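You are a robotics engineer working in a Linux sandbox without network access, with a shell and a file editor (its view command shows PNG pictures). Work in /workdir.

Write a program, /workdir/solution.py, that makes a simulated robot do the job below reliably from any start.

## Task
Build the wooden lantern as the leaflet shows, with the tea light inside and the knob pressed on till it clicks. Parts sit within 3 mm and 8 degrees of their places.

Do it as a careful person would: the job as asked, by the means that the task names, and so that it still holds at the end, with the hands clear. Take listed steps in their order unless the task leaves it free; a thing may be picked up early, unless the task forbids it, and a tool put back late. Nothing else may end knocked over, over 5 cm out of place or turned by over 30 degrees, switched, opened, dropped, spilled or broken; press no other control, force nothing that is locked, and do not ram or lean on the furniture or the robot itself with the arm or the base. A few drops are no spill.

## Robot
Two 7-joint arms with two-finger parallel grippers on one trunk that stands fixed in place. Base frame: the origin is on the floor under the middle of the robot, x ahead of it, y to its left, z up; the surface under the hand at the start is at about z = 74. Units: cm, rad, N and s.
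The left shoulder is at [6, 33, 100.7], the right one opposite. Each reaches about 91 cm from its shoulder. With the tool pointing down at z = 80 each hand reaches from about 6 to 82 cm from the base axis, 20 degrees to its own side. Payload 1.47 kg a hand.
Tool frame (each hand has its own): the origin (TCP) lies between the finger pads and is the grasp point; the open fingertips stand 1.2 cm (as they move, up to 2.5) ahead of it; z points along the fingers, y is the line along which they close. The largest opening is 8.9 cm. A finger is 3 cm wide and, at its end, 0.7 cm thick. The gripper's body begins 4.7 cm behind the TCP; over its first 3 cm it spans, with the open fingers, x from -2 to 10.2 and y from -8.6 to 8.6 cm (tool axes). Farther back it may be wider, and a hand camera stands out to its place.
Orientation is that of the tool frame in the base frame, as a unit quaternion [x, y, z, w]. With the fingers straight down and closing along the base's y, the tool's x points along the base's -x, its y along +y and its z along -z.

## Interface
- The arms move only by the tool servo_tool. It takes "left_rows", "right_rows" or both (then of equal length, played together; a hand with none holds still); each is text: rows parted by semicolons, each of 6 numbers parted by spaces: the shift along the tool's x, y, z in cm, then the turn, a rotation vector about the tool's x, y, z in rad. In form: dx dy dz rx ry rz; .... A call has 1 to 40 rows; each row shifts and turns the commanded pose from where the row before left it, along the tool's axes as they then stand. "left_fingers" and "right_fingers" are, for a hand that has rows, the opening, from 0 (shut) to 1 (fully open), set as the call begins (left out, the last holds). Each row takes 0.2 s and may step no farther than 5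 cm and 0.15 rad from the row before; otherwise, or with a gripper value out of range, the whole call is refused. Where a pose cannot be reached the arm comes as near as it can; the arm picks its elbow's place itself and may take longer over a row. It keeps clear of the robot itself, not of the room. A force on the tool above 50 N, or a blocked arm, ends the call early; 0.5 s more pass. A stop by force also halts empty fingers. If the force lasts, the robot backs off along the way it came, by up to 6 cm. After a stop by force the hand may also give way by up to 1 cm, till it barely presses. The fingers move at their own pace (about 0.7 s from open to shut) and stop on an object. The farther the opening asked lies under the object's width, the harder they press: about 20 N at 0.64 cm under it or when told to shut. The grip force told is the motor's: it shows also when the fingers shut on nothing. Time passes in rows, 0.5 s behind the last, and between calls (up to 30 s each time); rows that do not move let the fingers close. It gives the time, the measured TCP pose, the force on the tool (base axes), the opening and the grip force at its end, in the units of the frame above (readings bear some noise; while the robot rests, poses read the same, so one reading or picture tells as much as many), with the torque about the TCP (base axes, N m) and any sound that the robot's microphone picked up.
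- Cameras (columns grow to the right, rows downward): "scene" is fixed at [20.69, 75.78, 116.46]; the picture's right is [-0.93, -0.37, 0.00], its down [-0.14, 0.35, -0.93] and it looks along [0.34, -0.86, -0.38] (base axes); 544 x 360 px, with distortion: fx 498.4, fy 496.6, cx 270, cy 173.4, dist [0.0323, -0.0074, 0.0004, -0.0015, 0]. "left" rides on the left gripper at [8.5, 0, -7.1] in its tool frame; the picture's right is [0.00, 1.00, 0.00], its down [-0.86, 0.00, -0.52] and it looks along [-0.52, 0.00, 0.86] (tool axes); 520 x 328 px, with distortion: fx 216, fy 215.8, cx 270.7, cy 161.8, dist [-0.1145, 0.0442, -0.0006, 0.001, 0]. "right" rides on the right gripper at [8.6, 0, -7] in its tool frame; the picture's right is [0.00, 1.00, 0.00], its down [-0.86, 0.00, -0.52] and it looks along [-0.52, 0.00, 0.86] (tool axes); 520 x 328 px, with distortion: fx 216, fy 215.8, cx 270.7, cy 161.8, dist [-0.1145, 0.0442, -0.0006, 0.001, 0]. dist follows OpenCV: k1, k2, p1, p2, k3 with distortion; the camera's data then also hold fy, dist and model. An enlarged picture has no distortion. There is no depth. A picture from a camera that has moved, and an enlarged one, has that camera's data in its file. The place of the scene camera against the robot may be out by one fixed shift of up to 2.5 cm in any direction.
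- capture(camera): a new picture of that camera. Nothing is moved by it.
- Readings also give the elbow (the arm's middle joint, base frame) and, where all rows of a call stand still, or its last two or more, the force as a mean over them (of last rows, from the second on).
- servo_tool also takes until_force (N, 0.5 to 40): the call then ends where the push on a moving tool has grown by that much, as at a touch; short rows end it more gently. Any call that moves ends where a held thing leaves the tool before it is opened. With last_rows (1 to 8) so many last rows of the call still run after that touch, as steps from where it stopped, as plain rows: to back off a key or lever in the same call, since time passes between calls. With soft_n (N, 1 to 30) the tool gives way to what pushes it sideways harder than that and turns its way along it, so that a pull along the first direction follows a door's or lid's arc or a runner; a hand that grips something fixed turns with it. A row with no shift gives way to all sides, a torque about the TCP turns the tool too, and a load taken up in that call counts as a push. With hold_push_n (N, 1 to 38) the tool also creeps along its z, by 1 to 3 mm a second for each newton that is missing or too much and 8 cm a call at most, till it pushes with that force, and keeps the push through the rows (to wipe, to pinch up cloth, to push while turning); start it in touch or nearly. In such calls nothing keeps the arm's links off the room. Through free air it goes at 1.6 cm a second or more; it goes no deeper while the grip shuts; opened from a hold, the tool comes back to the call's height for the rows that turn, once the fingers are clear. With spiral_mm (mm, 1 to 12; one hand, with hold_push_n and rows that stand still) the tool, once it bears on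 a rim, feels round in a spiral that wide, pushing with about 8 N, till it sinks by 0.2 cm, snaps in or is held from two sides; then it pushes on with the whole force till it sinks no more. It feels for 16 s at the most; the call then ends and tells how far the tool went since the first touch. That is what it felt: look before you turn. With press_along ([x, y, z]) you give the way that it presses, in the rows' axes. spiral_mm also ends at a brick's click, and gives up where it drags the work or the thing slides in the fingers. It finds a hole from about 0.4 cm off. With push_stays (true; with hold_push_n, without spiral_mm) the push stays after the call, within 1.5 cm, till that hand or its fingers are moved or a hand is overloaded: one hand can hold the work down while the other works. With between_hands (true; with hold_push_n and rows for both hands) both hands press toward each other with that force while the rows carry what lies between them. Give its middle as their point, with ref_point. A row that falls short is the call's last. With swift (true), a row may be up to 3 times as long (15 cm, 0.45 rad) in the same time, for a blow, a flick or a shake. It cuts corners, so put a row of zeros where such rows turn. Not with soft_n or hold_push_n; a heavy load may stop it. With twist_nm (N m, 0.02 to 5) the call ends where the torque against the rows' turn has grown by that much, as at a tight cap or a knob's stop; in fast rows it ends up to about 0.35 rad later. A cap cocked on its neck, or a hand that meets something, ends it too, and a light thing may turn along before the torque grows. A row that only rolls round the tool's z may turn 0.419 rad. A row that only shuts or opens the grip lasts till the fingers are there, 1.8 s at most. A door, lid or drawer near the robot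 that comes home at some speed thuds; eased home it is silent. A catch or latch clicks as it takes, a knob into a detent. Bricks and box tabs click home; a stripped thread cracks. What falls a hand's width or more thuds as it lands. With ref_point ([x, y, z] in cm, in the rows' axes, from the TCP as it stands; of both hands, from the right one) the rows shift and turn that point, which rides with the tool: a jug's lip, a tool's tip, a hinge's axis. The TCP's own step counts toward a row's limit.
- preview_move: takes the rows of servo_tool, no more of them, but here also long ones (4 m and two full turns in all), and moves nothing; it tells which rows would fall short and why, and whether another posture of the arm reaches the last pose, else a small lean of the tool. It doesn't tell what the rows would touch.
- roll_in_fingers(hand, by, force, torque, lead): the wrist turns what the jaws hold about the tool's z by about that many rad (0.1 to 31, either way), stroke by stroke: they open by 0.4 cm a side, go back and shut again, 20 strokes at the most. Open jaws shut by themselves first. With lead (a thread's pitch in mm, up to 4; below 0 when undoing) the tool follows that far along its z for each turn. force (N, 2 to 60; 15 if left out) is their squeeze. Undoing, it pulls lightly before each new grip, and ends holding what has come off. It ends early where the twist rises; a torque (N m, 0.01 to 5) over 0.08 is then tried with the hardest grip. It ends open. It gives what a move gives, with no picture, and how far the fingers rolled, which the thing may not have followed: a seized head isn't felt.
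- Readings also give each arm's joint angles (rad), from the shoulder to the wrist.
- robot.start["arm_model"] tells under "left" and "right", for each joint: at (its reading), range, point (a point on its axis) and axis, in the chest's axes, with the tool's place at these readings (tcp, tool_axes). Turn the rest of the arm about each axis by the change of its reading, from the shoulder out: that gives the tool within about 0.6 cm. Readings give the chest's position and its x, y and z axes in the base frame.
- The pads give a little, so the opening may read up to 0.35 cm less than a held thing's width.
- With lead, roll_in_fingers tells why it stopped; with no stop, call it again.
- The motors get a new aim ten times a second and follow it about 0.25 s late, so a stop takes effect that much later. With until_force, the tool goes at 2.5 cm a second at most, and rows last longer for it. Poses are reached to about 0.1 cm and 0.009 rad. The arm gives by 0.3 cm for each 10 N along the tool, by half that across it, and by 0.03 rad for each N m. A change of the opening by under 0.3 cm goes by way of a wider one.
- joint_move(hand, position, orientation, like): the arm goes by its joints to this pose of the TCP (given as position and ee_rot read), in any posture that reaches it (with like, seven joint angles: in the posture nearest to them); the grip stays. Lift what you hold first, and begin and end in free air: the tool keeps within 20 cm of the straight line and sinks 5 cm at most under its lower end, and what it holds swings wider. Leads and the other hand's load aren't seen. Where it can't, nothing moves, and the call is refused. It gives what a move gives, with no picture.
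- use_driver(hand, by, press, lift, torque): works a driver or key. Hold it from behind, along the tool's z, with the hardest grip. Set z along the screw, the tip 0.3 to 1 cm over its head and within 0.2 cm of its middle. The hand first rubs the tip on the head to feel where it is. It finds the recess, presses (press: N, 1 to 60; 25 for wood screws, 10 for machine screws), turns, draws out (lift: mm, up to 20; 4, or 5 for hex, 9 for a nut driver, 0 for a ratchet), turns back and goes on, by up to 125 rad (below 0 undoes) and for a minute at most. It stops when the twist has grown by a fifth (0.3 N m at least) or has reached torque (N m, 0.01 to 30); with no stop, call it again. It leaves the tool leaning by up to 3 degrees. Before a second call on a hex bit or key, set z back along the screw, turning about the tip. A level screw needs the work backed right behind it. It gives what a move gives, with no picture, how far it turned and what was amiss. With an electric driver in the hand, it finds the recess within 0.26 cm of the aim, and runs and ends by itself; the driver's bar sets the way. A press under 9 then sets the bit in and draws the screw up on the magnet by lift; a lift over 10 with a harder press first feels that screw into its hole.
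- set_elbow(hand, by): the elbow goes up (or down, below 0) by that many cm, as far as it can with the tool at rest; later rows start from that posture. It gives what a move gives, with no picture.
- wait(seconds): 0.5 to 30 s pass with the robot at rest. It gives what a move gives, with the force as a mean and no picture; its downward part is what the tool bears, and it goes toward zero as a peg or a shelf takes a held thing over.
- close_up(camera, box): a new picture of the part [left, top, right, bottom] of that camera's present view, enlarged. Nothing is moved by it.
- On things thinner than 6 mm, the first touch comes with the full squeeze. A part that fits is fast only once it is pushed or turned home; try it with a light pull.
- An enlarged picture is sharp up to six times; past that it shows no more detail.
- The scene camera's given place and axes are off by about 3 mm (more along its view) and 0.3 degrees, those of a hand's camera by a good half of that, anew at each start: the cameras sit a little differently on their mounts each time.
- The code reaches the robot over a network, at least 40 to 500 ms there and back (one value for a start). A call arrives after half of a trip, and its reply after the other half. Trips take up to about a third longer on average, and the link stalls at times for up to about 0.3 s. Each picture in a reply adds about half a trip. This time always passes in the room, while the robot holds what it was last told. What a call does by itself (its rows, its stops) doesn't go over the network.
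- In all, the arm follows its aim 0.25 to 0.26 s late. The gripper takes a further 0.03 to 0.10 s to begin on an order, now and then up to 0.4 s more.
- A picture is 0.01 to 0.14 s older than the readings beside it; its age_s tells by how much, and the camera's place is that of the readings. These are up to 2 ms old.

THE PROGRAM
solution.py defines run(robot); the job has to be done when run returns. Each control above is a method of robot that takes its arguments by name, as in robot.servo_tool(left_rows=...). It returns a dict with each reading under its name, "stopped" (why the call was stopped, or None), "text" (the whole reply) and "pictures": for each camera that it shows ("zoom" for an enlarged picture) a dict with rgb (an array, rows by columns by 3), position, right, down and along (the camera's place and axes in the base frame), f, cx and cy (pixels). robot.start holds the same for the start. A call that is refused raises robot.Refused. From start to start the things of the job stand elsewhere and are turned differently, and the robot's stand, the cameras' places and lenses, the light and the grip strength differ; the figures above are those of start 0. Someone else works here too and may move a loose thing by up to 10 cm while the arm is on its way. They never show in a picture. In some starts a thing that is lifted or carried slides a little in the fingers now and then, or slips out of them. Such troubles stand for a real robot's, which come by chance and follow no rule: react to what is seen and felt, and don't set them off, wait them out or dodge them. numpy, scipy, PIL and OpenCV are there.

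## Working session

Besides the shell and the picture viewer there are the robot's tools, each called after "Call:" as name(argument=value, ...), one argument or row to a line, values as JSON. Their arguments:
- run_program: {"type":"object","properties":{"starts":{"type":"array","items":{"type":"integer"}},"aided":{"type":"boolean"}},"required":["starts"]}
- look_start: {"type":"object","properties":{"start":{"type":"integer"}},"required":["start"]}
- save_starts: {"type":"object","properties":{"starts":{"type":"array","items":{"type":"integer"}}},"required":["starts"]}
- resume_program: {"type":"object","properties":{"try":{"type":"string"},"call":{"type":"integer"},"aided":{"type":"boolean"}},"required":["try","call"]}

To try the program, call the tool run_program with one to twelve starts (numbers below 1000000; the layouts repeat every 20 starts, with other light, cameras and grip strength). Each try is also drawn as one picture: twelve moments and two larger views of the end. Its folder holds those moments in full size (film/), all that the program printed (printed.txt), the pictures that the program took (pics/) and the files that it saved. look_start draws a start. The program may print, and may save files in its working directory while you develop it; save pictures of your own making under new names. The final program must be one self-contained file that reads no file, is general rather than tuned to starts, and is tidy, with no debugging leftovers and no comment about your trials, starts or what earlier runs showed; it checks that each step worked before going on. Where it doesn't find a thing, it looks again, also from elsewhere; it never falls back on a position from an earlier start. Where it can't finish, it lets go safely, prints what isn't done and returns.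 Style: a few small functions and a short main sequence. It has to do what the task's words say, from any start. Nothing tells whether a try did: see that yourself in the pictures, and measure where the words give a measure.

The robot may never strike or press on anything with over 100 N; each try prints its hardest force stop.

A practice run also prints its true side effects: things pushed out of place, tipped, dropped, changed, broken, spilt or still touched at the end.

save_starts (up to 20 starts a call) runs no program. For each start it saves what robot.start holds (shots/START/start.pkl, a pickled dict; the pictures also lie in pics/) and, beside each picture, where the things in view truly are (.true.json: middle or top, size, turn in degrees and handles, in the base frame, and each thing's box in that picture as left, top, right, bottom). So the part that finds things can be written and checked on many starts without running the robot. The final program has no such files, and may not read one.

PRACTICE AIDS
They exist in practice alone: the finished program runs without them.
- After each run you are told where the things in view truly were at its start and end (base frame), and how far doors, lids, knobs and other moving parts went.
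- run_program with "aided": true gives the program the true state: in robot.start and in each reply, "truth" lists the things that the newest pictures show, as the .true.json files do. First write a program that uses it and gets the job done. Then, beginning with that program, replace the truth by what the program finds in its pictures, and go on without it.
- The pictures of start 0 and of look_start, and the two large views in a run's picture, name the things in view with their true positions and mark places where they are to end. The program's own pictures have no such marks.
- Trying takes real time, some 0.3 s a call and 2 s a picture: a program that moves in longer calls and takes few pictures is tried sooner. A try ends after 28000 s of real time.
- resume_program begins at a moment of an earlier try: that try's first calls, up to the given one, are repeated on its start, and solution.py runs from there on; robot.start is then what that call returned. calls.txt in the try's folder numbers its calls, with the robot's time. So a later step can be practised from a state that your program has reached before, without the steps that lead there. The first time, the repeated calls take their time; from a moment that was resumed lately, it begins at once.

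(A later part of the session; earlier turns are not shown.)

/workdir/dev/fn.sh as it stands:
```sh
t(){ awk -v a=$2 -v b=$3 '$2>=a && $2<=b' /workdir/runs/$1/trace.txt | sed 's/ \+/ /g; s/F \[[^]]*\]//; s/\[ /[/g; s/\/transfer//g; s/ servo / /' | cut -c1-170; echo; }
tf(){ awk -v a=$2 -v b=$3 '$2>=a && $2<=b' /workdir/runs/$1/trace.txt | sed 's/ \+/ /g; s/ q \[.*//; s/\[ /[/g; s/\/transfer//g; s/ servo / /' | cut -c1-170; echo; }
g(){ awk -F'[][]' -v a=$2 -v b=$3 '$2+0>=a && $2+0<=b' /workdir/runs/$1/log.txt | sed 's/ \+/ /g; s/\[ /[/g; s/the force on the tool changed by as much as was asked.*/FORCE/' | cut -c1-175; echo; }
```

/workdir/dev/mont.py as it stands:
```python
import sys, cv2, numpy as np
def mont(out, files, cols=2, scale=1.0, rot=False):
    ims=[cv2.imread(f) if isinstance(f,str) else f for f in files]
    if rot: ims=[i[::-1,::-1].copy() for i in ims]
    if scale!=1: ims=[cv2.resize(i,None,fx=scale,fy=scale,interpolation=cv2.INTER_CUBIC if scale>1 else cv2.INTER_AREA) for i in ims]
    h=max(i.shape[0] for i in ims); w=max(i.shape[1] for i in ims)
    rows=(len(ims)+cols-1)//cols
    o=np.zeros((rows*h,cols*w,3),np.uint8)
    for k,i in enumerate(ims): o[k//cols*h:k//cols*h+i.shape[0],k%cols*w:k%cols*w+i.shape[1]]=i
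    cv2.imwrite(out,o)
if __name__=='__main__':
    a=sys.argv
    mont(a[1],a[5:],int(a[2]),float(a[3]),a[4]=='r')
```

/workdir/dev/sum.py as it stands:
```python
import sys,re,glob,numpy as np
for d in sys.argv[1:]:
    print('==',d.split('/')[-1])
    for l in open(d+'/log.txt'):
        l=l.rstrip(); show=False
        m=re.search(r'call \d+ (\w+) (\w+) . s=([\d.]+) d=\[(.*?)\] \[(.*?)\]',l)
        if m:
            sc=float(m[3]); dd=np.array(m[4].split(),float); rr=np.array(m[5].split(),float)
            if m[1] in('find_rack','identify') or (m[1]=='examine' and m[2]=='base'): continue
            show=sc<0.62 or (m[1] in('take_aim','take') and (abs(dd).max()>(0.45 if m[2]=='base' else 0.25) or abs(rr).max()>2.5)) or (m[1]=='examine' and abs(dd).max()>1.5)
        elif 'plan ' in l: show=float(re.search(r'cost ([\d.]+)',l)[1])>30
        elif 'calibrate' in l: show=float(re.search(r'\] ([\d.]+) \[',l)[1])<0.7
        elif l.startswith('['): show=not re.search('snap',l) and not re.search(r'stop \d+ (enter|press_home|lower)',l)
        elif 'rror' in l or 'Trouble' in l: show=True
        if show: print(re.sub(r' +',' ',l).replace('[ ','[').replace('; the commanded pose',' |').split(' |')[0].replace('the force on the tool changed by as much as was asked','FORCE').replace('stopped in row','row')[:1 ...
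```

Call:
run_program(
  starts=[14,15,34,35,54,55],
  aided=true,
)

```text
start 14: the program ran to its end; ended at 1764 s after 864 calls; force stops 0; side effects: none; picture: runs/020_start14/film.png
truly, at the start (base frame, cm): battery tea light middle [32.0, -4.1, 76.8], turned -140.0 degrees; lantern post middle [42.5, 18.0, 81.3], turned -90.0 degrees; lantern post middle [47.5, 18.0, 81.3], turned -90.0 degrees; lantern post middle [52.5, 18.0, 81.3], turned -90.0 degrees; lantern post middle [57.5, 18.0, 81.3], turned -90.0 degrees; lantern panel middle [44.0, 6.0, 80.1], turned -90.0 degrees; lantern panel middle [48.0, 6.0, 80.1], turned -90.0 degrees; lantern panel middle [52.0, 6.0, 80.1], turned -90.0 degrees; lantern panel middle [56.0, 6.0, 80.1], turned -90.0 degrees; lantern frame middle [53.5, -27.5, 75.5], turned -86.0 degrees; lantern roof middle [37.0, -25.3, 78.0], turned 18.0 degrees; lantern knob middle [66.1, -37.7, 75.3], turned 13.0 degrees; lantern base middle [50.0, -11.5, 75.8], turned -90.0 degrees; lantern project board middle [46.0, -11.5, 75.1], turned -90.0 degrees; lantern leaflet middle [77.2, -21.6, 87.3], turned -88.0 degrees; blue sock middle [69.9, 34.5, 74.4], its own corners (two of the hem, then the upper outer ends) [[55.8, 38.2, 74.5], [69.1, 27.9, 74.5], [85.1, 35.2, 74.6], [82.4, 40.2, 74.7]], the middle of its top edge [67.1, 35.0, 74.1], 100% lying open
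truly, at the end (base frame, cm): lantern post middle [54.9, -15.9, 81.9], turned 179.0 degrees; lantern post middle [55.1, -7.5, 81.9], turned -91.0 degrees; lantern post middle [46.5, -15.8, 81.9], turned -1.0 degrees; lantern post middle [46.7, -7.3, 81.9], turned 179.0 degrees; lantern panel middle [46.6, -11.6, 81.9], turned -91.0 degrees; lantern panel middle [55.0, -11.8, 81.9], turned -92.0 degrees; lantern panel middle [50.7, -15.9, 81.9], turned 179.0 degrees; lantern panel middle [50.9, -7.5, 81.9], turned -2.0 degrees; lantern frame middle [50.8, -11.6, 87.8], turned -91.0 degrees; lantern roof middle [50.8, -11.6, 90.7], turned -1.0 degrees; lantern knob middle [50.8, -11.6, 94.1], turned 136.0 degrees

start 15: the program ran to its end; ended at 911 s after 500 calls; force stops 0; side effects: none; picture: runs/020_start15/film.png
truly, at the start (base frame, cm): battery tea light middle [52.6, 0.5, 76.8], turned -3.0 degrees; lantern post middle [57.5, 28.0, 81.3], turned -90.0 degrees; lantern post middle [62.5, 28.0, 81.3], turned -90.0 degrees; lantern post middle [67.5, 28.0, 81.3], turned -90.0 degrees; lantern post middle [72.5, 28.0, 81.3], turned -90.0 degrees; lantern panel middle [59.0, 16.0, 80.1], turned -90.0 degrees; lantern panel middle [63.0, 16.0, 80.1], turned -90.0 degrees; lantern panel middle [67.0, 16.0, 80.1], turned -90.0 degrees; lantern panel middle [71.0, 16.0, 80.1], turned -90.0 degrees; lantern frame middle [68.5, -17.5, 75.5], turned -86.0 degrees; lantern roof middle [51.0, -27.0, 78.0], turned 55.0 degrees; lantern project board middle [61.0, -1.5, 75.1], turned -90.0 degrees; lantern base middle [65.0, -1.5, 75.8], turned -90.0 degrees
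truly, at the end (base frame, cm): battery tea light middle [65.3, -1.4, 78.0], turned -26.0 degrees; lantern post middle [69.4, -5.8, 81.9], turned -91.0 degrees; lantern post middle [69.5, 2.6, 81.9], turned -92.0 degrees; lantern post middle [61.0, -5.7, 81.9], turned -92.0 degrees; lantern post middle [61.1, 2.7, 81.9], turned -89.0 degrees; lantern panel middle [69.4, -1.6, 81.9], turned -90.0 degrees; lantern panel middle [65.2, -5.8, 81.9], turned -1.0 degrees; lantern panel middle [65.3, 2.7, 81.9], turned -1.0 degrees; lantern panel middle [61.1, -1.5, 81.9], turned -91.0 degrees; lantern frame middle [65.2, -1.5, 87.8], turned -91.0 degrees; lantern roof middle [65.2, -1.6, 90.7], turned 89.0 degrees; lantern knob middle [65.2, -1.6, 94.1], turned -175.0 degrees

start 34: the program ran to its end; ended at 1041 s after 535 calls; force stops 0; side effects: none; picture: runs/020_start34/film.png
truly, at the start (base frame, cm): battery tea light middle [32.0, -4.1, 76.8], turned -139.0 degrees; lantern post middle [42.5, 18.0, 81.3], turned -90.0 degrees; lantern post middle [47.5, 18.0, 81.3], turned -90.0 degrees; lantern post middle [52.5, 18.0, 81.3], turned -90.0 degrees; lantern post middle [57.5, 18.0, 81.3], turned -90.0 degrees; lantern panel middle [44.0, 6.0, 80.1], turned -90.0 degrees; lantern panel middle [48.0, 6.0, 80.1], turned -90.0 degrees; lantern panel middle [52.0, 6.0, 80.1], turned -90.0 degrees; lantern panel middle [56.0, 6.0, 80.1], turned -90.0 degrees; lantern frame middle [53.5, -27.5, 75.5], turned -86.0 degrees; lantern roof middle [37.0, -25.3, 78.0], turned 18.0 degrees; lantern knob middle [66.1, -37.6, 75.3], turned 13.0 degrees; lantern project board middle [46.0, -11.5, 75.1], turned -90.0 degrees; lantern base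 middle [50.0, -11.5, 75.8], turned -90.0 degrees
truly, at the end (base frame, cm): battery tea light middle [50.3, -11.4, 78.0], turned -169.0 degrees; lantern post middle [54.4, -15.5, 81.9], turned 180.0 degrees; lantern post middle [54.4, -7.1, 81.9], turned -90.0 degrees; lantern post middle [46.0, -15.5, 81.9], turned 179.0 degrees; lantern post middle [46.0, -7.1, 81.9], turned 180.0 degrees; lantern panel middle [54.4, -11.3, 81.9], turned -91.0 degrees; lantern panel middle [50.3, -15.5, 81.9], turned 180.0 degrees; lantern panel middle [50.3, -7.1, 81.9], turned -1.0 degrees; lantern panel middle [46.1, -11.2, 81.9], turned -90.0 degrees; lantern frame middle [50.2, -11.3, 87.8], turned -90.0 degrees; lantern roof middle [50.2, -11.3, 90.7], turned 0.0 degrees; lantern knob middle [50.2, -11.3, 94.1], turned -26.0 degrees

start 35: the program ran to its end; ended at 947 s after 468 calls; force stops 0; side effects: none; picture: runs/020_start35/film.png
truly, at the start (base frame, cm): battery tea light middle [52.6, 0.5, 76.8], turned -3.0 degrees; lantern post middle [57.5, 28.0, 81.3], turned -90.0 degrees; lantern post middle [62.5, 28.0, 81.3], turned -90.0 degrees; lantern post middle [67.5, 28.0, 81.3], turned -90.0 degrees; lantern post middle [72.5, 28.0, 81.3], turned -90.0 degrees; lantern panel middle [59.0, 16.0, 80.1], turned -90.0 degrees; lantern panel middle [63.0, 16.0, 80.1], turned -90.0 degrees; lantern panel middle [67.0, 16.0, 80.1], turned -90.0 degrees; lantern panel middle [71.0, 16.0, 80.1], turned -90.0 degrees; lantern frame middle [68.5, -17.5, 75.5], turned -86.0 degrees; lantern roof middle [51.0, -27.0, 78.0], turned 55.0 degrees; lantern knob middle [73.9, -41.4, 75.3], turned -12.0 degrees; lantern project board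 middle [61.0, -1.5, 75.1], turned -90.0 degrees; lantern base middle [65.0, -1.5, 75.8], turned -90.0 degrees
truly, at the end (base frame, cm): battery tea light middle [64.8, -1.8, 78.0], turned -21.0 degrees; lantern post middle [69.1, -5.9, 81.9], turned -88.0 degrees; lantern post middle [69.0, 2.5, 81.9], turned -89.0 degrees; lantern post middle [60.6, -6.0, 81.9], turned -89.0 degrees; lantern post middle [60.6, 2.5, 81.9], turned -90.0 degrees; lantern panel middle [69.0, -1.7, 81.9], turned 90.0 degrees; lantern panel middle [64.8, -6.0, 81.9], turned -180.0 degrees; lantern panel middle [64.8, 2.4, 81.9], turned 0.0 degrees; lantern panel middle [60.6, -1.7, 81.9], turned -90.0 degrees; lantern frame middle [64.9, -1.7, 87.8], turned -89.0 degrees; lantern roof middle [64.9, -1.7, 90.7], turned 91.0 degrees; lantern knob middle [64.9, -1.7, 94.1], turned -171.0 degrees

start 54: the program ran to its end; ended at 1534 s after 761 calls; force stops 0; side effects: none; picture: runs/020_start54/film.png
truly, at the start (base frame, cm): battery tea light middle [32.0, -4.1, 76.8], turned -139.0 degrees; lantern post middle [42.5, 18.0, 81.3], turned -90.0 degrees; lantern post middle [47.5, 18.0, 81.3], turned -90.0 degrees; lantern post middle [52.5, 18.0, 81.3], turned -90.0 degrees; lantern post middle [57.5, 18.0, 81.3], turned -90.0 degrees; lantern panel middle [44.0, 6.0, 80.1], turned -90.0 degrees; lantern panel middle [48.0, 6.0, 80.1], turned -90.0 degrees; lantern panel middle [52.0, 6.0, 80.1], turned -90.0 degrees; lantern panel middle [56.0, 6.0, 80.1], turned -90.0 degrees; lantern frame middle [53.5, -27.5, 75.5], turned -86.0 degrees; lantern roof middle [37.0, -25.3, 78.0], turned 18.0 degrees; lantern knob middle [66.1, -37.6, 75.3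], turned 13.0 degrees; lantern base middle [50.0, -11.5, 75.8], turned -90.0 degrees; lantern project board middle [46.0, -11.5, 75.1], turned -90.0 degrees; lantern leaflet middle [77.2, -21.6, 87.3], turned -88.0 degrees
truly, at the end (base frame, cm): battery tea light middle [49.8, -11.7, 78.0], turned -165.0 degrees; lantern post middle [54.2, -15.7, 81.9], turned -178.0 degrees; lantern post middle [53.9, -7.4, 81.9], turned -88.0 degrees; lantern post middle [45.8, -16.1, 81.9], turned -178.0 degrees; lantern post middle [45.5, -7.7, 81.9], turned -178.0 degrees; lantern panel middle [54.1, -11.6, 81.9], turned -88.0 degrees; lantern panel middle [50.1, -15.9, 81.9], turned -178.0 degrees; lantern panel middle [49.6, -7.5, 81.9], turned 2.0 degrees; lantern panel middle [45.7, -11.9, 81.9], turned -88.0 degrees; lantern frame middle [49.9, -11.7, 87.8], turned -88.0 degrees; lantern roof middle [49.8, -11.6, 90.7], turned 2.0 degrees; lantern knob middle [49.8, -11.6, 94.1], turned 134.0 degrees

start 55: the program ran to its end; ended at 957 s after 525 calls; force stops 0; side effects: none; picture: runs/020_start55/film.png
truly, at the start (base frame, cm): battery tea light middle [52.6, 0.5, 76.8], turned -3.0 degrees; lantern post middle [57.5, 28.0, 81.3], turned -90.0 degrees; lantern post middle [62.5, 28.0, 81.3], turned -90.0 degrees; lantern post middle [67.5, 28.0, 81.3], turned -90.0 degrees; lantern post middle [72.5, 28.0, 81.3], turned -90.0 degrees; lantern panel middle [59.0, 16.0, 80.1], turned -90.0 degrees; lantern panel middle [63.0, 16.0, 80.1], turned -90.0 degrees; lantern panel middle [67.0, 16.0, 80.1], turned -90.0 degrees; lantern panel middle [71.0, 16.0, 80.1], turned -90.0 degrees; lantern frame middle [68.5, -17.5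, 75.5], turned -86.0 degrees; lantern roof middle [51.0, -27.0, 78.0], turned 55.0 degrees; lantern knob middle [73.9, -41.4, 75.3], turned -12.0 degrees; lantern base middle [65.0, -1.5, 75.8], turned -90.0 degrees; lantern project board middle [61.0, -1.5, 75.1], turned -90.0 degrees
truly, at the end (base frame, cm): battery tea light middle [65.0, -1.6, 78.0], turned -25.0 degrees; lantern post middle [69.1, -5.7, 81.9], turned -90.0 degrees; lantern post middle [69.2, 2.7, 81.9], turned -90.0 degrees; lantern post middle [60.7, -5.7, 81.9], turned -90.0 degrees; lantern post middle [60.7, 2.7, 81.9], turned -90.0 degrees; lantern panel middle [69.2, -1.6, 81.9], turned 89.0 degrees; lantern panel middle [64.9, -5.7, 81.9], turned 0.0 degrees; lantern panel middle [65.0, 2.7, 81.9], turned 0.0 degrees; lantern panel middle [60.7, -1.6, 81.9], turned -90.0 degrees; lantern frame middle [65.0, -1.5, 87.8], turned -90.0 degrees; lantern roof middle [65.0, -1.5, 90.7], turned 90.0 degrees; lantern knob middle [65.0, -1.5, 94.1], turned 172.0 degrees
```

```bash
cd /workdir && python3 dev/sum.py runs/020_start* | cut -c1-170; cat runs/020_start14/printed.txt | head
```

```text
== 020_start14
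[306] stop 168 cross/travel/enter [51.31, 12.26, 98.99] [0.3, -1.2, 0.1] row 9 (left hand): the held thing left the tool
[308] PRINT Trying again: the post slipped out of the fingers
[315] fit#22 call 174 examine post l s=0.06 d=[0.48 0.16 -0.04] [-4.4 0.4 8.1] at [51.79 12.41 94.08] tilt 5 err [-0.51 -4.49 11.68] tyaw -93.0 ttilt 0
[332] identify post near [51.31 12.25 94.12] s=0.70 at [52.36 16.99 82.4 ] z [-0. 0. 1.] err [0.06 0.09 -0. ] tyaw -93.0 ttilt 0 cpu 5
[510] stop 288 cross/travel/enter [45.82, 3.02, 98.26] [-1.1, -0.9, -0.9] row 9 (left hand): the held thing left the tool
[513] PRINT Trying again: the panel slipped out of the fingers
[518] fit#46 call 294 examine panel l s=0.02 d=[1.38 -0.63 -0.04] [-1.8 0.8 4.3] at [47.24 2.41 93.09] tilt 2 err [-1.06 -3.49 12.99] tyaw -90.0 ttilt 4
[535] identify panel near [45.86 3.04 93.13] s=0.82 at [46.68 13.06 76.64] z [1. -0.01 0. ] err [-0.02 0.16 -0.06] tyaw -90.0 ttilt 90 cpu 4
[550] plan panel l w0 cost 258 rest pick [47 14 79] yaw 270 lean 25 [35 -17 32 32 73] put [53 14 79] yaw 270 lean 25 [41 -15 30 36 74] call 310
[561] stop 313 drag/transfer/transfer [46.8, 14.14, 79.13] [-0.4, 0.1, 0.3] row 12 (left hand): FORCE
[578] fit#49 call 320 examine panel l s=0.30 d=[0.49 -0.03 -0.02] [0.6 -0.4 -0.9] at [50.81 13.02 76.46] tilt 90 err [2.91 0.22 -0.24] tyaw -91.0 ttilt 90
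[593] identify panel near [50.32 13.05 76.48] s=0.81 at [47.93 13.11 76.76] z [1. -0.02 0.01] err [0.03 0.31 0.06] tyaw -91.0 ttilt 90 cpu 3
[609] PRINT Trying again: there is no way to take the panel where it lies
[618] plan panel l w7.3 cost 33 seat pick [49 6 84] yaw 179 lean -12 [40 -34 8 31 42] put [53 -11 91] yaw 180 lean -15 [55 -46 10 51 53] call 339
[638] fit#55 call 349 take_aim base l s=0.76 d=[0.59 -0.06 0.01] [0. 0.1 -0.3] at [50.74 -11.51 75.76] tilt 0 err [0.04 0.09 -0.04] tyaw -91.0 ttilt 0
[677] fit#58 call 369 examine panel l s=0.15 d=[0.85 -0.59 -0.02] [8.9 -3.3 0.6] at [52.66 5.39 80.04] tilt 10 err [-0.64 -0.51 -0.06] tyaw -91.0 ttilt 4
[693] identify panel near [51.81 5.98 80.05] s=0.84 at [53.34 5.95 79.92] z [0.06 0.01 1. ] err [0.04 0.05 -0.18] tyaw -91.0 ttilt 4 cpu 5
[709] plan panel l w7.3 cost 33 seat pick [53 6 84] yaw 179 lean -11 [43 -32 7 33 38] put [51 -15 91] yaw 89 lean -15 [55 -44 10 52 -54] call 383
[766] fit#66 call 415 examine panel l s=0.98 d=[1.55 -0.12 -0.11] [0. 4.4 -1.8] at [57.37 5.92 79.94] tilt 4 err [0.07 0.12 -0.16] tyaw -91.0 ttilt 4
[833] plan panel r w0 cost 256 rest pick [48 13 79] yaw 270 lean 0 [54 48 0 51 42] put [54 11 79] yaw 270 lean 0 [57 43 0 55 47] call 452
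[853] stop 457 drag/transfer/transfer [47.71, 12.74, 79.06] [0.3, 0.0, -0.5] row 12 (right hand): FORCE
[874] plan panel l w0 cost 257 rest pick [51 12 79] yaw 180 lean 0 [42 -25 0 37 25] put [45 12 79] yaw 180 lean 0 [36 -29 0 33 29] call 467
[884] stop 470 drag/transfer/transfer [50.5, 11.8, 79.22] [0.0, 0.8, 0.3] row 12 (left hand): FORCE
[898] plan panel l w0 cost 257 rest pick [46 12 79] yaw 90 lean 0 [38 -28 0 34 -62] put [52 12 79] yaw 90 lean 0 [43 -24 0 38 -66] call 477
[912] stop 480 drag/transfer/transfer [45.98, 12.06, 79.27] [-0.3, 0.1, 0.9] row 12 (left hand): FORCE
[924] fit#75 call 487 examine panel l s=0.57 d=[-1.03 0.22 -0.12] [1.1 0.4 1.1] at [48.56 12.32 75.93] tilt 91 err [0.56 0.22 -0.17] tyaw -88.0 ttilt 91
[939] identify panel near [49.58 12.11 76.05] s=0.93 at [48.03 12.36 76.03] z [1. 0.04 -0.01] err [0.03 0.26 -0.07] tyaw -88.0 ttilt 91 cpu 3
[954] plan panel r w0 cost 256 rest pick [48 12 79] yaw 180 lean 0 [54 47 0 50 -47] put [42 12 79] yaw 180 lean 0 [50 51 0 46 -51] call 501
[974] stop 506 drag/transfer/transfer [48.01, 12.28, 79.19] [0.0, 0.4, 0.7] row 12 (right hand): FORCE
[994] fit#78 call 516 examine panel l s=0.33 d=[-1.01 -0.23 0.11] [0. 0.4 0.8] at [43.47 12.04 76.11] tilt 91 err [-4.53 -0.06 0.01] tyaw -87.0 ttilt 91
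[1010] identify panel near [44.48 12.27 75.99] s=0.92 at [48.05 12.33 76. ] z [1. 0.05 -0.02] err [0.05 0.23 -0.1 ] tyaw -87.0 ttilt 91 cpu 3
[1024] plan panel r w0 cost 257 rest pick [48 12 79] yaw 90 lean 0 [54 47 0 50 -137] put [42 12 79] yaw 90 lean 0 [50 51 0 46 -141] call 530
[1044] stop 535 drag/transfer/transfer [47.92, 12.41, 79.16] [-0.2, -0.6, -0.1] row 12 (right hand): FORCE
[1066] fit#81 call 545 examine panel l s=0.42 d=[0. -0.11 0.02] [0.1 0. -0.1] at [44.44 12.16 76.02] tilt 91 err [-3.06 0.06 -0.08] tyaw -87.0 ttilt 91
[1082] identify panel near [44.44 12.27 76.01] s=0.93 at [47.62 12.37 76.02] z [1. 0.05 -0.02] err [0.12 0.27 -0.08] tyaw -87.0 ttilt 91 cpu 3
[1096] plan panel r w0 cost 257 rest pick [48 12 79] yaw -0 lean 0 [54 47 0 50 133] put [54 12 79] yaw -0 lean 0 [58 44 0 56 136] call 559
[1118] stop 564 drag/transfer/transfer [47.66, 12.39, 79.15] [-0.3, -0.5, 1.1] row 12 (right hand): FORCE
[1139] fit#84 call 574 examine panel l s=0.42 d=[-0.51 -0.08 -0.01] [-0.7 0.1 -0.4] at [50.68 12.24 76. ] tilt 91 err [3.08 0.24 -0.1 ] tyaw -88.0 ttilt 91
[1154] identify panel near [51.19 12.32 76. ] s=0.97 at [47.6 12.19 76.07] z [1. 0.04 -0.01] err [-0. 0.19 -0.03] tyaw -88.0 ttilt 91 cpu 3
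[1168] plan panel l w0 cost 258 rest pick [44 14 79] yaw 180 lean 0 [35 -26 0 31 26] put [38 14 79] yaw 180 lean 0 [30 -30 0 28 30] call 588
[1179] stop 591 drag/transfer/transfer [44.29, 14.41, 78.58] [-0.8, -0.1, 0.7] row 12 (left hand): FORCE
[1193] fit#87 call 598 examine panel l s=0.41 d=[-0.01 0.11 0. ] [0.6 -0.1 -0.1] at [44.03 12.22 76.02] tilt 91 err [-3.27 0.02 -0.08] tyaw -88.0 ttilt 91
[1208] identify panel near [44.04 12.11 76.02] s=0.86 at [47.39 12.41 76.03] z [1. 0.04 -0.02] err [0.09 0.21 -0.07] tyaw -88.0 ttilt 91 cpu 3
[1223] plan panel l w0 cost 258 rest pick [47 12 79] yaw 30 lean 0 [39 -27 0 35 -123] put [53 12 79] yaw 30 lean 0 [44 -24 0 39 -126] call 612
[1240] stop 615 drag/transfer/transfer [47.4, 12.28, 79.23] [-1.0, 0.1, 0.0] row 12 (left hand): FORCE
[1253] plan panel r w7.3 cost 84 rest pick [56 13 78] yaw 181 lean 0 [61 43 2 64 -43] put [57 -46 77] yaw 90 lean 0 [45 -14 0 38 -76] call 622
[1314] plan panel r w7.3 cost 36 seat pick [57 -46 77] yaw -89 lean -53 [55 -32 33 83 143] put [44 -12 89] yaw -1 lean 37 [26 38 47 23 126] call 644
[1337] REFUSED joint_move it found no way there; nothing moved
[1438] fit#105 call 717 take roof r s=0.00 d=[0. 0. 0.] [-0. -0. 0.] at [37.48 -25.29 77.98] tilt 0 err [-0.42 9.51 -0.02] tyaw 17.0 ttilt 0
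[1441] PRINT Trying again: the roof is not where it was
[1449] fit#106 call 724 examine roof r s=0.01 d=[-0.34 0.09 0. ] [-0. -0.6 0.5] at [37.14 -25.2 77.98] tilt 1 err [-0.76 9.6 -0.02] tyaw 17.0 ttilt 0
[1465] identify roof near [37.48 -25.29 77.98] s=0.95 at [37.84 -34.86 78.1 ] z [-0. -0.02 1. ] err [-0.06 -0.06 0.1 ] tyaw 17.0 ttilt 0 cpu 4
[1528] plan knob r w0 cost 255 rest pick [65 -39 78] yaw 60 lean 25 [49 -12 27 40 -81] put [64 -33 78] yaw 60 lean 25 [46 -6 28 35 -85] call 766
[1546] stop 769 drag/transfer/transfer [65.23, -39.03, 78.15] [-0.3, 0.4, 1.2] row 12 (right hand): FORCE
[1566] fit#115 call 777 examine knob r s=0.13 d=[-0.64 1.21 -1.16] [-134.6 38.5 -10.3] at [64.48 -33. 74.18] tilt 40 err [0.18 -0.9 -1.12] tyaw 14.0 ttilt 180 of 20 first
[1590] identify knob near [65.12 -34.2 75.34] s=0.87 at [64.23 -32.12 75.17] z [0.39 0.23 0.89] err [-0.07 -0.02 -0.13] tyaw 14.0 ttilt 180 cpu 20
[1624] plan knob r w2.48 cost 187 rest pick [63 -33 77] yaw 32 lean 30 [41 -7 46 -18 -146] put [57 -42 78] yaw 270 lean -60 [54 -30 38 85 145] call 794
[1663] stop 813 set_down/transfer/transfer [56.77, -41.74, 77.63] [-0.4, -0.3, 1.5] row 10 (right hand): FORCE
[1673] plan knob r w2.48 cost 41 rest pick [57 -39 78] yaw -89 lean 30 [44 4 31 46 57] put [57 -42 78] yaw 270 lean -60 [54 -30 38 85 144] call 819
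[1758] PRINT The lantern is built.
[1764] end real 1456 cpu 228
== 020_start15
[305] fit#22 call 172 take_aim post l s=0.59 d=[0.07 0.05 -0.13] [0. 0.2 0. ] at [61.15 -5.83 84.71] tilt 0 err [0.25 0.07 0.01] tyaw -91.0 ttilt 0 of 15 first 0.59
[757] plan knob r w2.48 cost 146 rest pick [73 -43 77] yaw 66 lean 30 [58 -16 28 54 -77] put [61 -34 78] yaw 270 lean -60 [54 -21 43 80 141] call 429
[806] plan knob r w2.48 cost 42 rest pick [61 -31 78] yaw 270 lean 30 [50 12 27 56 55] put [71 -24 78] yaw 270 lean -60 [60 -10 48 79 127] call 449
[904] PRINT The lantern is built.
[911] end real 730 cpu 81
== 020_start34
[739] plan knob r w0 cost 255 rest pick [65 -39 78] yaw 60 lean 25 [49 -12 27 40 -82] put [62 -44 78] yaw 60 lean 25 [48 -18 27 42 -76] call 421
[777] fit#71 call 431 examine knob r s=0.00 d=[0. 0. 0.] [0. -0. -0.] at [64.31 -40.78 75.3 ] tilt 180 err [0.71 5.92 0.1 ] tyaw -23.0 ttilt 90 of 20 first 0.00
[794] identify knob near [64.31 -40.78 75.3 ] s=0.92 at [63.58 -46.81 75.13] z [-0.21 -0.85 -0.48] err [-0.02 -0.11 -0.07] tyaw -23.0 ttilt 90 cpu 20
[825] plan knob r w2.48 cost 153 rest pick [63 -47 77] yaw 247 lean -45 [53 -28 41 61 128] put [56 -42 78] yaw 90 lean -45 [45 6 43 57 -136] call 445
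[845] stop 449 take/transfer/transfer [63.25, -47.33, 77.57] [0.7, 0.2, 1.6] row 8 (right hand): FORCE
[848] PRINT Trying again: the fingers met something on their way to the knob
[857] plan knob r w2.48 cost 160 rest pick [63 -47 77] yaw 67 lean 30 [52 -23 29 50 -64] put [56 -33 78] yaw 135 lean 30 [53 -8 14 73 -28] call 456
[879] stop 460 take/transfer/transfer [63.34, -47.08, 77.69] [-0.3, -0.8, 1.6] row 8 (right hand): FORCE
[882] PRINT Trying again: the fingers met something on their way to the knob
[893] plan knob r w2.48 cost 163 rest pick [64 -46 77] yaw 67 lean -15 [53 -8 13 52 -116] put [55 -32 78] yaw 135 lean -15 [38 3 17 23 -68] call 467
[933] stop 484 set_down/transfer/transfer [55.34, -32.25, 77.74] [-0.6, 0.6, 0.0] row 10 (right hand): FORCE
[945] plan knob r w2.48 cost 43 rest pick [54 -32 78] yaw -44 lean 30 [34 10 49 24 106] put [56 -44 78] yaw 270 lean -60 [54 -33 36 87 146] call 490
[1034] PRINT The lantern is built.
[1041] end real 843 cpu 145
== 020_start35
[792] plan knob r w2.48 cost 146 rest pick [73 -43 77] yaw 247 lean -60 [60 -25 51 73 125] put [62 -22 78] yaw 225 lean 30 [61 17 10 88 24] call 404
[838] plan knob r w2.48 cost 42 rest pick [60 -23 78] yaw 46 lean 30 [39 3 46 20 -132] put [61 -34 78] yaw 270 lean -60 [54 -21 43 80 141] call 423
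[939] PRINT The lantern is built.
[946] end real 711 cpu 80
== 020_start54
[464] fit#34 call 246 take_aim post l s=0.60 d=[-0.2 -0.17 -0.05] [-0.4 0.1 -0. ] at [45.53 -7.25 84.71] tilt 0 err [-0.17 0.05 -0.19] tyaw -180.0 ttilt 0 of 15 first 0.6
[661] stop 352 cross/travel/enter [51.0, -0.88, 98.5] [-0.6, 0.1, 1.4] row 11 (left hand): the held thing left the tool
[664] PRINT Trying again: the panel slipped out of the fingers
[671] fit#55 call 358 examine panel l s=0.09 d=[0.09 -0.94 0.07] [6.5 -3.4 8.1] at [51.12 -1.84 93.44] tilt 7 err [-3.08 9.66 11.54] tyaw -89.0 ttilt 0
[689] identify panel near [51.03 -0.9 93.37] s=0.95 at [50.29 -2.75 76.71] z [-0.57 -0.82 0.03] err [-0.11 0.05 -0.09] tyaw -35.0 ttilt 88 cpu 3
[704] plan panel r w7.3 cost 217 rest pick [53 1 79] yaw 237 lean -20 [42 36 5 11 25] put [56 -38 78] yaw 270 lean -22 [45 -14 22 48 124] call 373
[731] PRINT Trying again: the fingers did not close on the panel
[739] plan panel r w0 cost 264 rest pick [51 1 79] yaw 0 lean 0 [49 37 0 44 143] put [48 6 79] yaw 0 lean 0 [50 43 0 45 137] call 388
[758] stop 391 drag/transfer/transfer [50.78, 1.07, 79.38] [0.6, -0.1, 1.0] row 12 (right hand): FORCE
[774] plan panel l w7.3 cost 226 rest pick [51 4 79] yaw 234 lean -29 [48 -43 27 52 120] put [36 24 78] yaw 270 lean -30 [31 -32 25 49 147] call 398
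[791] fit#61 call 403 take panel l s=0.89 d=[-0.28 -0.03 -0.05] [-0. 0. -0.] at [48.61 0.3 76.65] tilt 89 err [-0.19 -0. -0.05] tyaw -36.0 ttilt 88
[822] plan panel l w7.3 cost 100 rest pick [36 24 77] yaw -90 lean 7 [22 -15 11 17 92] put [36 16 78] yaw 90 lean 8 [29 -32 8 31 -49] call 417
[859] plan panel l w7.3 cost 41 seat pick [36 24 77] yaw 91 lean -45 [26 9 49 50 -150] put [50 -5 89] yaw -90 lean 45 [43 -31 49 40 78] call 435
[878] stop 443 cross/travel/enter [48.05, -1.31, 99.47] [0.5, 0.3, -0.7] row 26 (left hand): the held thing left the tool
[878] SOUND thud 443 cross/travel/enter
[881] PRINT Trying again: the panel slipped out of the fingers
[892] fit#66 call 449 examine panel l s=0.15 d=[0.41 0.52 0.08] [8.7 -3.5 -10.4] at [49.12 -3.01 95.29] tilt 21 err [1.22 1.59 15.89] tyaw -32.0 ttilt 31
[911] identify panel near [48.71 -3.53 95.21] s=0.70 at [47.71 -4.59 79.38] z [-0.27 -0.43 0.86] err [-0.19 0.01 -0.02] tyaw -32.0 ttilt 31 cpu 3
[926] plan panel l w0.4 cost 129 seat pick [43 -5 84] yaw 146 lean -7 [48 -57 28 59 45] put [47 -7 91] yaw 180 lean -7 [50 -47 5 53 50] call 464
[1164] plan knob r w2.48 cost 155 rest pick [65 -38 77] yaw 37 lean 30 [45 -10 38 23 -100] put [56 -44 78] yaw 270 lean -60 [54 -33 37 86 146] call 584
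[1210] plan knob r w2.48 cost 42 rest pick [56 -41 78] yaw 268 lean 30 [44 1 31 47 57] put [56 -44 78] yaw 270 lean -60 [54 -33 37 87 145] call 600
[1283] fit#98 call 628 take_aim knob r s=0.85 d=[0.22 0.06 -0.83] [4. -9.8 0. ] at [50.14 -11.59 96.17] tilt 10 err [0.14 0.01 -0.03] tyaw 115.0 ttilt 85 of 7 first 0.16
[1293] fit#100 call 635 take_aim knob r s=0.61 d=[-0.04 -0.01 -0. ] [-3.5 8.5 -0. ] at [49.94 -11.69 96.92] tilt 9 err [0.14 0.01 -0.08] tyaw 121.0 ttilt 74 of 15 first 0
[1380] stop 697 set_down/put_back/transfer [55.79, -42.38, 78.5] [0.6, 0.6, 0.8] row 11 (right hand): FORCE
[1383] PRINT Trying again: the knob does not go into its seat
[1391] plan knob r w2.48 cost 130 rest pick [55 -42 77] yaw 177 lean -0 [43 -11 0 36 7] put [56 -32 78] yaw 135 lean 0 [42 1 0 35 -46] call 703
[1435] plan knob r w2.48 cost 43 rest pick [55 -31 78] yaw -45 lean 30 [35 9 46 25 96] put [56 -44 78] yaw 270 lean -60 [54 -33 37 87 145] call 719
[1527] PRINT The lantern is built.
[1534] end real 1237 cpu 168
== 020_start55
[306] fit#26 call 173 take_aim post l s=0.72 d=[-0.17 0.2 -0.65] [0. 0.6 0. ] at [60.58 -5.45 84.27] tilt 0 err [-0.12 0.25 -0.63] tyaw -90.0 ttilt 0 of 15 first 0.64
[486] fit#44 call 276 take_aim panel l s=0.92 d=[0.14 0.27 -1.62] [0.1 -0.8 0. ] at [65.14 -5.42 92.8 ] tilt 1 err [-0.06 0.18 0.4 ] tyaw 0.0 ttilt 1 of 11 first 0.75
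[733] stop 420 cross/travel/enter [56.99, -15.58, 96.27] [0.5, 1.1, 0.4] row 13 (right hand): the held thing left the tool
[736] PRINT Trying again: the roof slipped out of the fingers
[744] fit#72 call 426 examine roof r s=0.26 d=[0.12 -0.28 -0.04] [7.4 -0.3 -5.4] at [57.26 -15.9 92.88] tilt 8 err [1.86 3.5 14.88] tyaw 66.0 ttilt 0
[760] identify roof near [57.14 -15.62 92.92] s=0.98 at [55.47 -19.52 78.05] z [0. -0.01 1. ] err [0.07 -0.12 0.05] tyaw 66.0 ttilt 0 cpu 4
[818] plan knob r w2.48 cost 146 rest pick [73 -43 77] yaw 253 lean -60 [62 -25 47 80 123] put [52 -23 78] yaw 135 lean 30 [48 2 18 65 -33] call 467
[864] plan knob r w2.48 cost 43 rest pick [50 -22 78] yaw -44 lean 30 [34 23 42 30 72] put [61 -24 78] yaw 270 lean -60 [52 -11 49 73 139] call 483
[950] PRINT The lantern is built.
[957] end real 771 cpu 88
```

```bash
cd /workdir && . dev/fn.sh; grep -E "drag" runs/020_start14/trace.txt | sed 's/ \+/ /g; s/ q \[.*//; s/\/transfer//g; s/ servo / /' | grep -v cross | cut -c1-150; grep "identify panel" runs/020_start14/log.txt | cut -c1-60; cat dev/show.py | head -40
```

```text
312 558.0 l travel/drag [46.77, 14.18, 81.95] F [-0.1, 0.1, -0.2] w 1.95 0.0
313 561.1 l drag [46.8, 14.14, 79.13] F [-0.4, 0.1, 0.3] w 1.95 0.1
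314 564.7 l drag [52.79, 14.08, 79.07] F [-0.4, -0.5, 0.8] w 1.95 0.1
456 850.3 r travel/drag [47.51, 12.69, 81.91] F [1.4, 0.1, -0.6] w 2.04 0.0
457 853.2 r drag [47.71, 12.74, 79.06] F [0.3, 0.0, -0.5] w 2.04 0.0
458 857.1 r drag [53.55, 11.06, 79.18] F [-1.0, 0.4, 3.2] w 2.04 0.2
469 881.1 l travel/drag [50.48, 11.78, 82.36] F [-0.2, -0.3, -0.1] w 2.0 0.1
470 884.3 l drag [50.5, 11.8, 79.22] F [0.0, 0.8, 0.3] w 2.0 0.1
471 887.9 l drag [44.5, 11.83, 79.22] F [1.9, 0.6, 2.5] w 2.0 0.0
479 909.4 l travel/drag [46.03, 12.11, 82.25] F [0.3, 0.0, -0.1] w 1.96 0.0
480 912.5 l drag [45.98, 12.06, 79.27] F [-0.3, 0.1, 0.9] w 1.96 0.1
481 916.1 l drag [52.01, 12.05, 79.21] F [-0.7, 0.1, 3.1] w 2.02 0.7
505 970.6 r travel/drag [47.96, 12.16, 82.06] F [0.1, -0.4, 0.7] w 1.92 0.1
506 973.6 r drag [48.01, 12.28, 79.19] F [0.0, 0.4, 0.7] w 1.92 0.1
507 977.4 r drag [41.86, 12.25, 79.21] F [0.4, 1.2, 1.9] w 1.92 0.1
534 1040.9 r travel/drag [47.85, 12.45, 82.05] F [0.5, 0.2, 0.0] w 2.06 0.1
535 1043.8 r drag [47.92, 12.41, 79.16] F [-0.2, -0.6, -0.1] w 2.06 0.0
536 1047.7 r drag [41.83, 12.35, 79.18] F [2.1, 0.5, 3.3] w 2.06 0.6
563 1115.2 r travel/drag [47.68, 12.27, 82.35] F [-0.5, -0.4, 0.3] w 1.98 0.0
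564 1118.3 r drag [47.66, 12.39, 79.15] F [-0.3, -0.5, 1.1] w 1.98 0.0
565 1121.9 r drag [53.53, 12.34, 79.15] F [-2.4, 0.5, 3.1] w 1.98 0.1
590 1175.5 l travel/drag [44.23, 14.35, 81.57] F [0.1, 0.7, 0.6] w 2.03 0.0
591 1178.8 l drag [44.29, 14.41, 78.58] F [-0.8, -0.1, 0.7] w 2.01 0.2
592 1182.7 l drag [38.17, 14.4, 77.74] F [-1.0, 0.7, -1.1] w 2.03 0.0
614 1236.7 l travel/drag [47.39, 12.32, 82.41] F [0.0, 0.0, 0.2] w 1.95 0.1
615 1240.0 l drag [47.4, 12.28, 79.23] F [-1.0, 0.1, 0.0] w 1.95 0.1
616 1243.8 l drag [53.31, 12.28, 79.2] F [-0.6, -1.0, 3.5] w 1.95 0.0
768 1543.1 r travel/drag [65.28, -39.13, 81.26] F [0.1, -0.1, 0.7] w 1.98 0.2
769 1546.4 r drag [65.23, -39.03, 78.15] F [-0.3, 0.4, 1.2] w 1.98 0.3
770 1550.2 r drag [63.6, -33.21, 78.3] F [0.2, -0.2, 0.4] w 1.97 0.4
[535]  fit#47 call 304 identify panel l s=0.82 d=[-0.2  -0.1
[535] identify panel near [45.86  3.04 93.13] s=0.82 at [46.
[593]  fit#50 call 329 identify panel l s=0.81 d=[0.09 0.43 
[593] identify panel near [50.32 13.05 76.48] s=0.81 at [47.
[693]  fit#59 call 378 identify panel l s=0.84 d=[-0.12 -0.3
[693] identify panel near [51.81  5.98 80.05] s=0.84 at [53.
[939]  fit#76 call 496 identify panel l s=0.93 d=[ 0.    0.2
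[939] identify panel near [49.58 12.11 76.05] s=0.93 at [48.
[1010]  fit#79 call 525 identify panel l s=0.92 d=[0.11 0.06
[1010] identify panel near [44.48 12.27 75.99] s=0.92 at [48
[1082]  fit#82 call 554 identify panel l s=0.94 d=[-0.06  0.
[1082] identify panel near [44.44 12.27 76.01] s=0.93 at [47
[1154]  fit#85 call 583 identify panel l s=0.98 d=[-0.15  0.
[1154] identify panel near [51.19 12.32 76.  ] s=0.97 at [47
[1208]  fit#88 call 607 identify panel l s=0.88 d=[ 0.11  0.
[1208] identify panel near [44.04 12.11 76.02] s=0.86 at [47
# usage: show.py out run:fit[:view] ...
from off import *
ims=[]
for a in sys.argv[2:]:
    a=a.split(':'); r=rec(a[0],int(a[1]))
    for v in r['views'] if len(a)<3 else [r['views'][int(a[2])]]:
        im=draw(v,r['part'].solids(r['where']),r['others']); ims.append(cv2.resize(im,(520,328),interpolation=cv2.INTER_AREA))
while len(ims)%2: ims.append(ims[0]*0)
cv2.imwrite('/workdir/v/'+sys.argv[1]+'.png',np.vstack([np.hstack(ims[i:i+2]) for i in range(0,len(ims),2)]))
```

```bash
cd /workdir/dev && cat t14.py mkcases.py off.py; ls
```

```text
from off import *
from multiprocessing import Pool
C=pickle.load(open('cases.pkl','rb'))
def one(i):
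    c=C[i]; b,p,seat=case(c); t=time.process_time(); out=f"{i} {c['run'][3:]:9} {p.kind:5} {p.middle().round().astype(int)} t{np.degrees(np.arccos(np.clip(p.pose[2,2],-1,1))):.0f}:"
    for k in range(4):
        try: w=Planner(b,p,seat).plan()
        except Stuck: out+=' NONE'; break
        f=lambda T: f"{np.round(w.arm.posture(T)[1:]).astype(int)}".replace('  ',' ').replace('  ',' ').replace('[ ','[')
        out+=f" {w.arm.side[0]}{w.pinch.width}/{w.cost:.0f}"+('s' if w.target.seat is not None else f"r{p.middle(w.target.pose)[:2].round().astype(int)}")
        if V: out+=f(w.source@w.grasp)+f(w.target.pose@w.grasp)
        if w.target.seat is not None: break
        if w.target.cost!=REGRIP: out+=' ~'; break
        p.pose=raised(w.target.pose,b.board[2,3]-p.points(w.target.pose)[:,2].min()); b.arm=w.arm
    return out+f" ({time.process_time()-t:.0f}s)"
V='v' in sys.argv; ids=[int(a) for a in sys.argv[1:] if a!='v'] or range(len(C))
with Pool(2) as P:
    for o in P.imap(one,ids): print(o,flush=True)
# collect (bench state, part pose after a drop) from runs into cases.pkl
from off import *
import re,os
cases=pickle.load(open('cases.pkl','rb')) if os.path.exists('cases.pkl') else []
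for run in sys.argv[1:]:
    S=list(records(run,'states')); L=open(f'/workdir/runs/{run}/log.txt').read().split('\n')
    want=[]; on=False
    for l in L:
        if 'DROP' in l or 'left the tool' in l: on=True
        m=re.search(r'fit#(\d+) call (\d+) examine (\w+) . s=([\d.]+)',l)
        if on and m and m[3]!='base' and float(m[4])>0.6: want.append((int(m[1]),int(m[2]))); on=False
    R=dict(want)
    for j,r in enumerate(records(run)):
        if j in R:
            i=max(k for k,s in enumerate(S) if s['n']<R[j]); s=S[i]
            if s['parts'][s['index']][0]==r['kind']: cases.append(dict(run=run,fit=j,state=i,where=r['where'],s=s,kind=r['kind']))
pickle.dump(cases,open('cases.pkl','wb')); print(len(cases))
import sys, pickle, glob, numpy as np, cv2, time
sys.path.insert(0,'/workdir/dev')
from mont import mont
for f in sorted(glob.glob('/workdir/src/[0-9]_*.py')): exec(compile(open(f).read(),f,'exec'))
np.set_printoptions(precision=2,suppress=True,linewidth=170)
class FakeArm:
    def __init__(s,side): s.side=side; s.mount_error=np.eye(4)
def cook(raw): return [Solid(c,p,pl.astype(float)) for c,p,pl in raw]
def mkview(d):
    a=FakeArm(d['side']); a.pose,a.opening,a.mount_error=d['tool'],5,d['mount']
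    p=dict(d['picture']); p['rgb']=cv2.imdecode(p['rgb'],1); v=View(a,p); v.hand=cook(d['hand']); return v
def records(run,name='fits'):
    f=open(f'/workdir/runs/{run}/{name}.pkl','rb')
    while True:
        try: yield pickle.load(f)
        except EOFError: return
def rec(run,i):
    for j,r in enumerate(records(run)):
        if j==i: return unpack(r)
def unpack(r):
    r['views']=[mkview(v) for v in r['views']]; r['part']=Part(r['kind'],r['guess'],cook(r['shape'])); r['others']=cook(r['others']); return r
def draw(view,solids,others=(),span=0.1,k=1):
    im=np.ascontiguousarray(view.picture['rgb'][:,:,::-1]); im=cv2.resize(im,None,fx=k,fy=k)
    p,n,f,h=find_edges(view,solids,list(others),span); e=view.project(p)
    for a,b,c,m in zip(e,f,h,n):
        ok=c and abs((a-b)@m)<1+view.f/800
        cv2.circle(im,tuple(((a+.5)*k*16-8).astype(int)),24,(0,255,0) if ok else (0,255,255) if c else (0,0,255),-1,cv2.LINE_AA,4)
    return im
def state(run,i):
    s=list(records(run,'states'))[i]
    class R: start=pickle.load(open(f"/workdir/shots/{int(run.split('start')[1])%20}/start.pkl",'rb'))
    b=Bench(R); b.fixtures=cook(s['fixtures']); b.board=s['board']
    b.parts=[Part(k,T,cook(sh) if sh else None) for k,T,sh in s['parts']]; b.lantern=next(p for p in b.parts if p.kind=='base')
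    return b,b.parts[s['index']]
def desc(w):
    if not w: return 'none'
    f=lambda T: f"{T[:3,3].round(1)} yaw {heading(T)[0]:.0f} lean {-np.degrees((spin(-heading(T)[0])[:3, :3] @ heading(T)[1])[1]):.0f}"
    return f"{w.arm.side[0]} w{w.pinch.width} cost {w.cost:.0f} {'seat' if w.target.seat is not None else 'rest'} pick {f(w.source@w.grasp)} put {f(w.target.pose@w.grasp)}"
def case(c):
    s=c['s']
    class R: start=pickle.load(open(f"/workdir/shots/{int(c['run'].split('start')[1])%20}/start.pkl",'rb'))
    b=Bench(R); b.fixtures=cook(s['fixtures']); b.board=s['board']
    b.parts=[Part(k,T,cook(sh) if sh else None) for k,T,sh in s['parts']]; b.lantern=next(p for p in b.parts if p.kind=='base')
    p=b.parts[s['index']]; p.pose=levelled(b,p,c['where']); st=steps(b.lantern); seat=[T for k,T in st[13-len(b.parts):] if k==p.kind]
    return b,p,(seat or [T for k,T in st if k==p.kind])[0]
cal1.py
cases.pkl
collect.py
drop.py
drops.py
e1.py
e2.py
e3.py
e4.py
e5.py
e6.py
e7.py
e8.py
ed.py
exp1.py
fn.sh
hook.py
ids.pkl
lib0.py
mkcases.py
mkid.py
mont.py
off.py
ortho.py
show.py
sum.py
t1.py
t10.py
t11.py
t12.py
t13.py
t14.py
t15.py
t16.py
t17.py
t18.py
t2.py
t3.py
t4.py
t5.py
t6.py
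t7.py
t8.py
t9.py
x1.py
x2.py
x3.py
```

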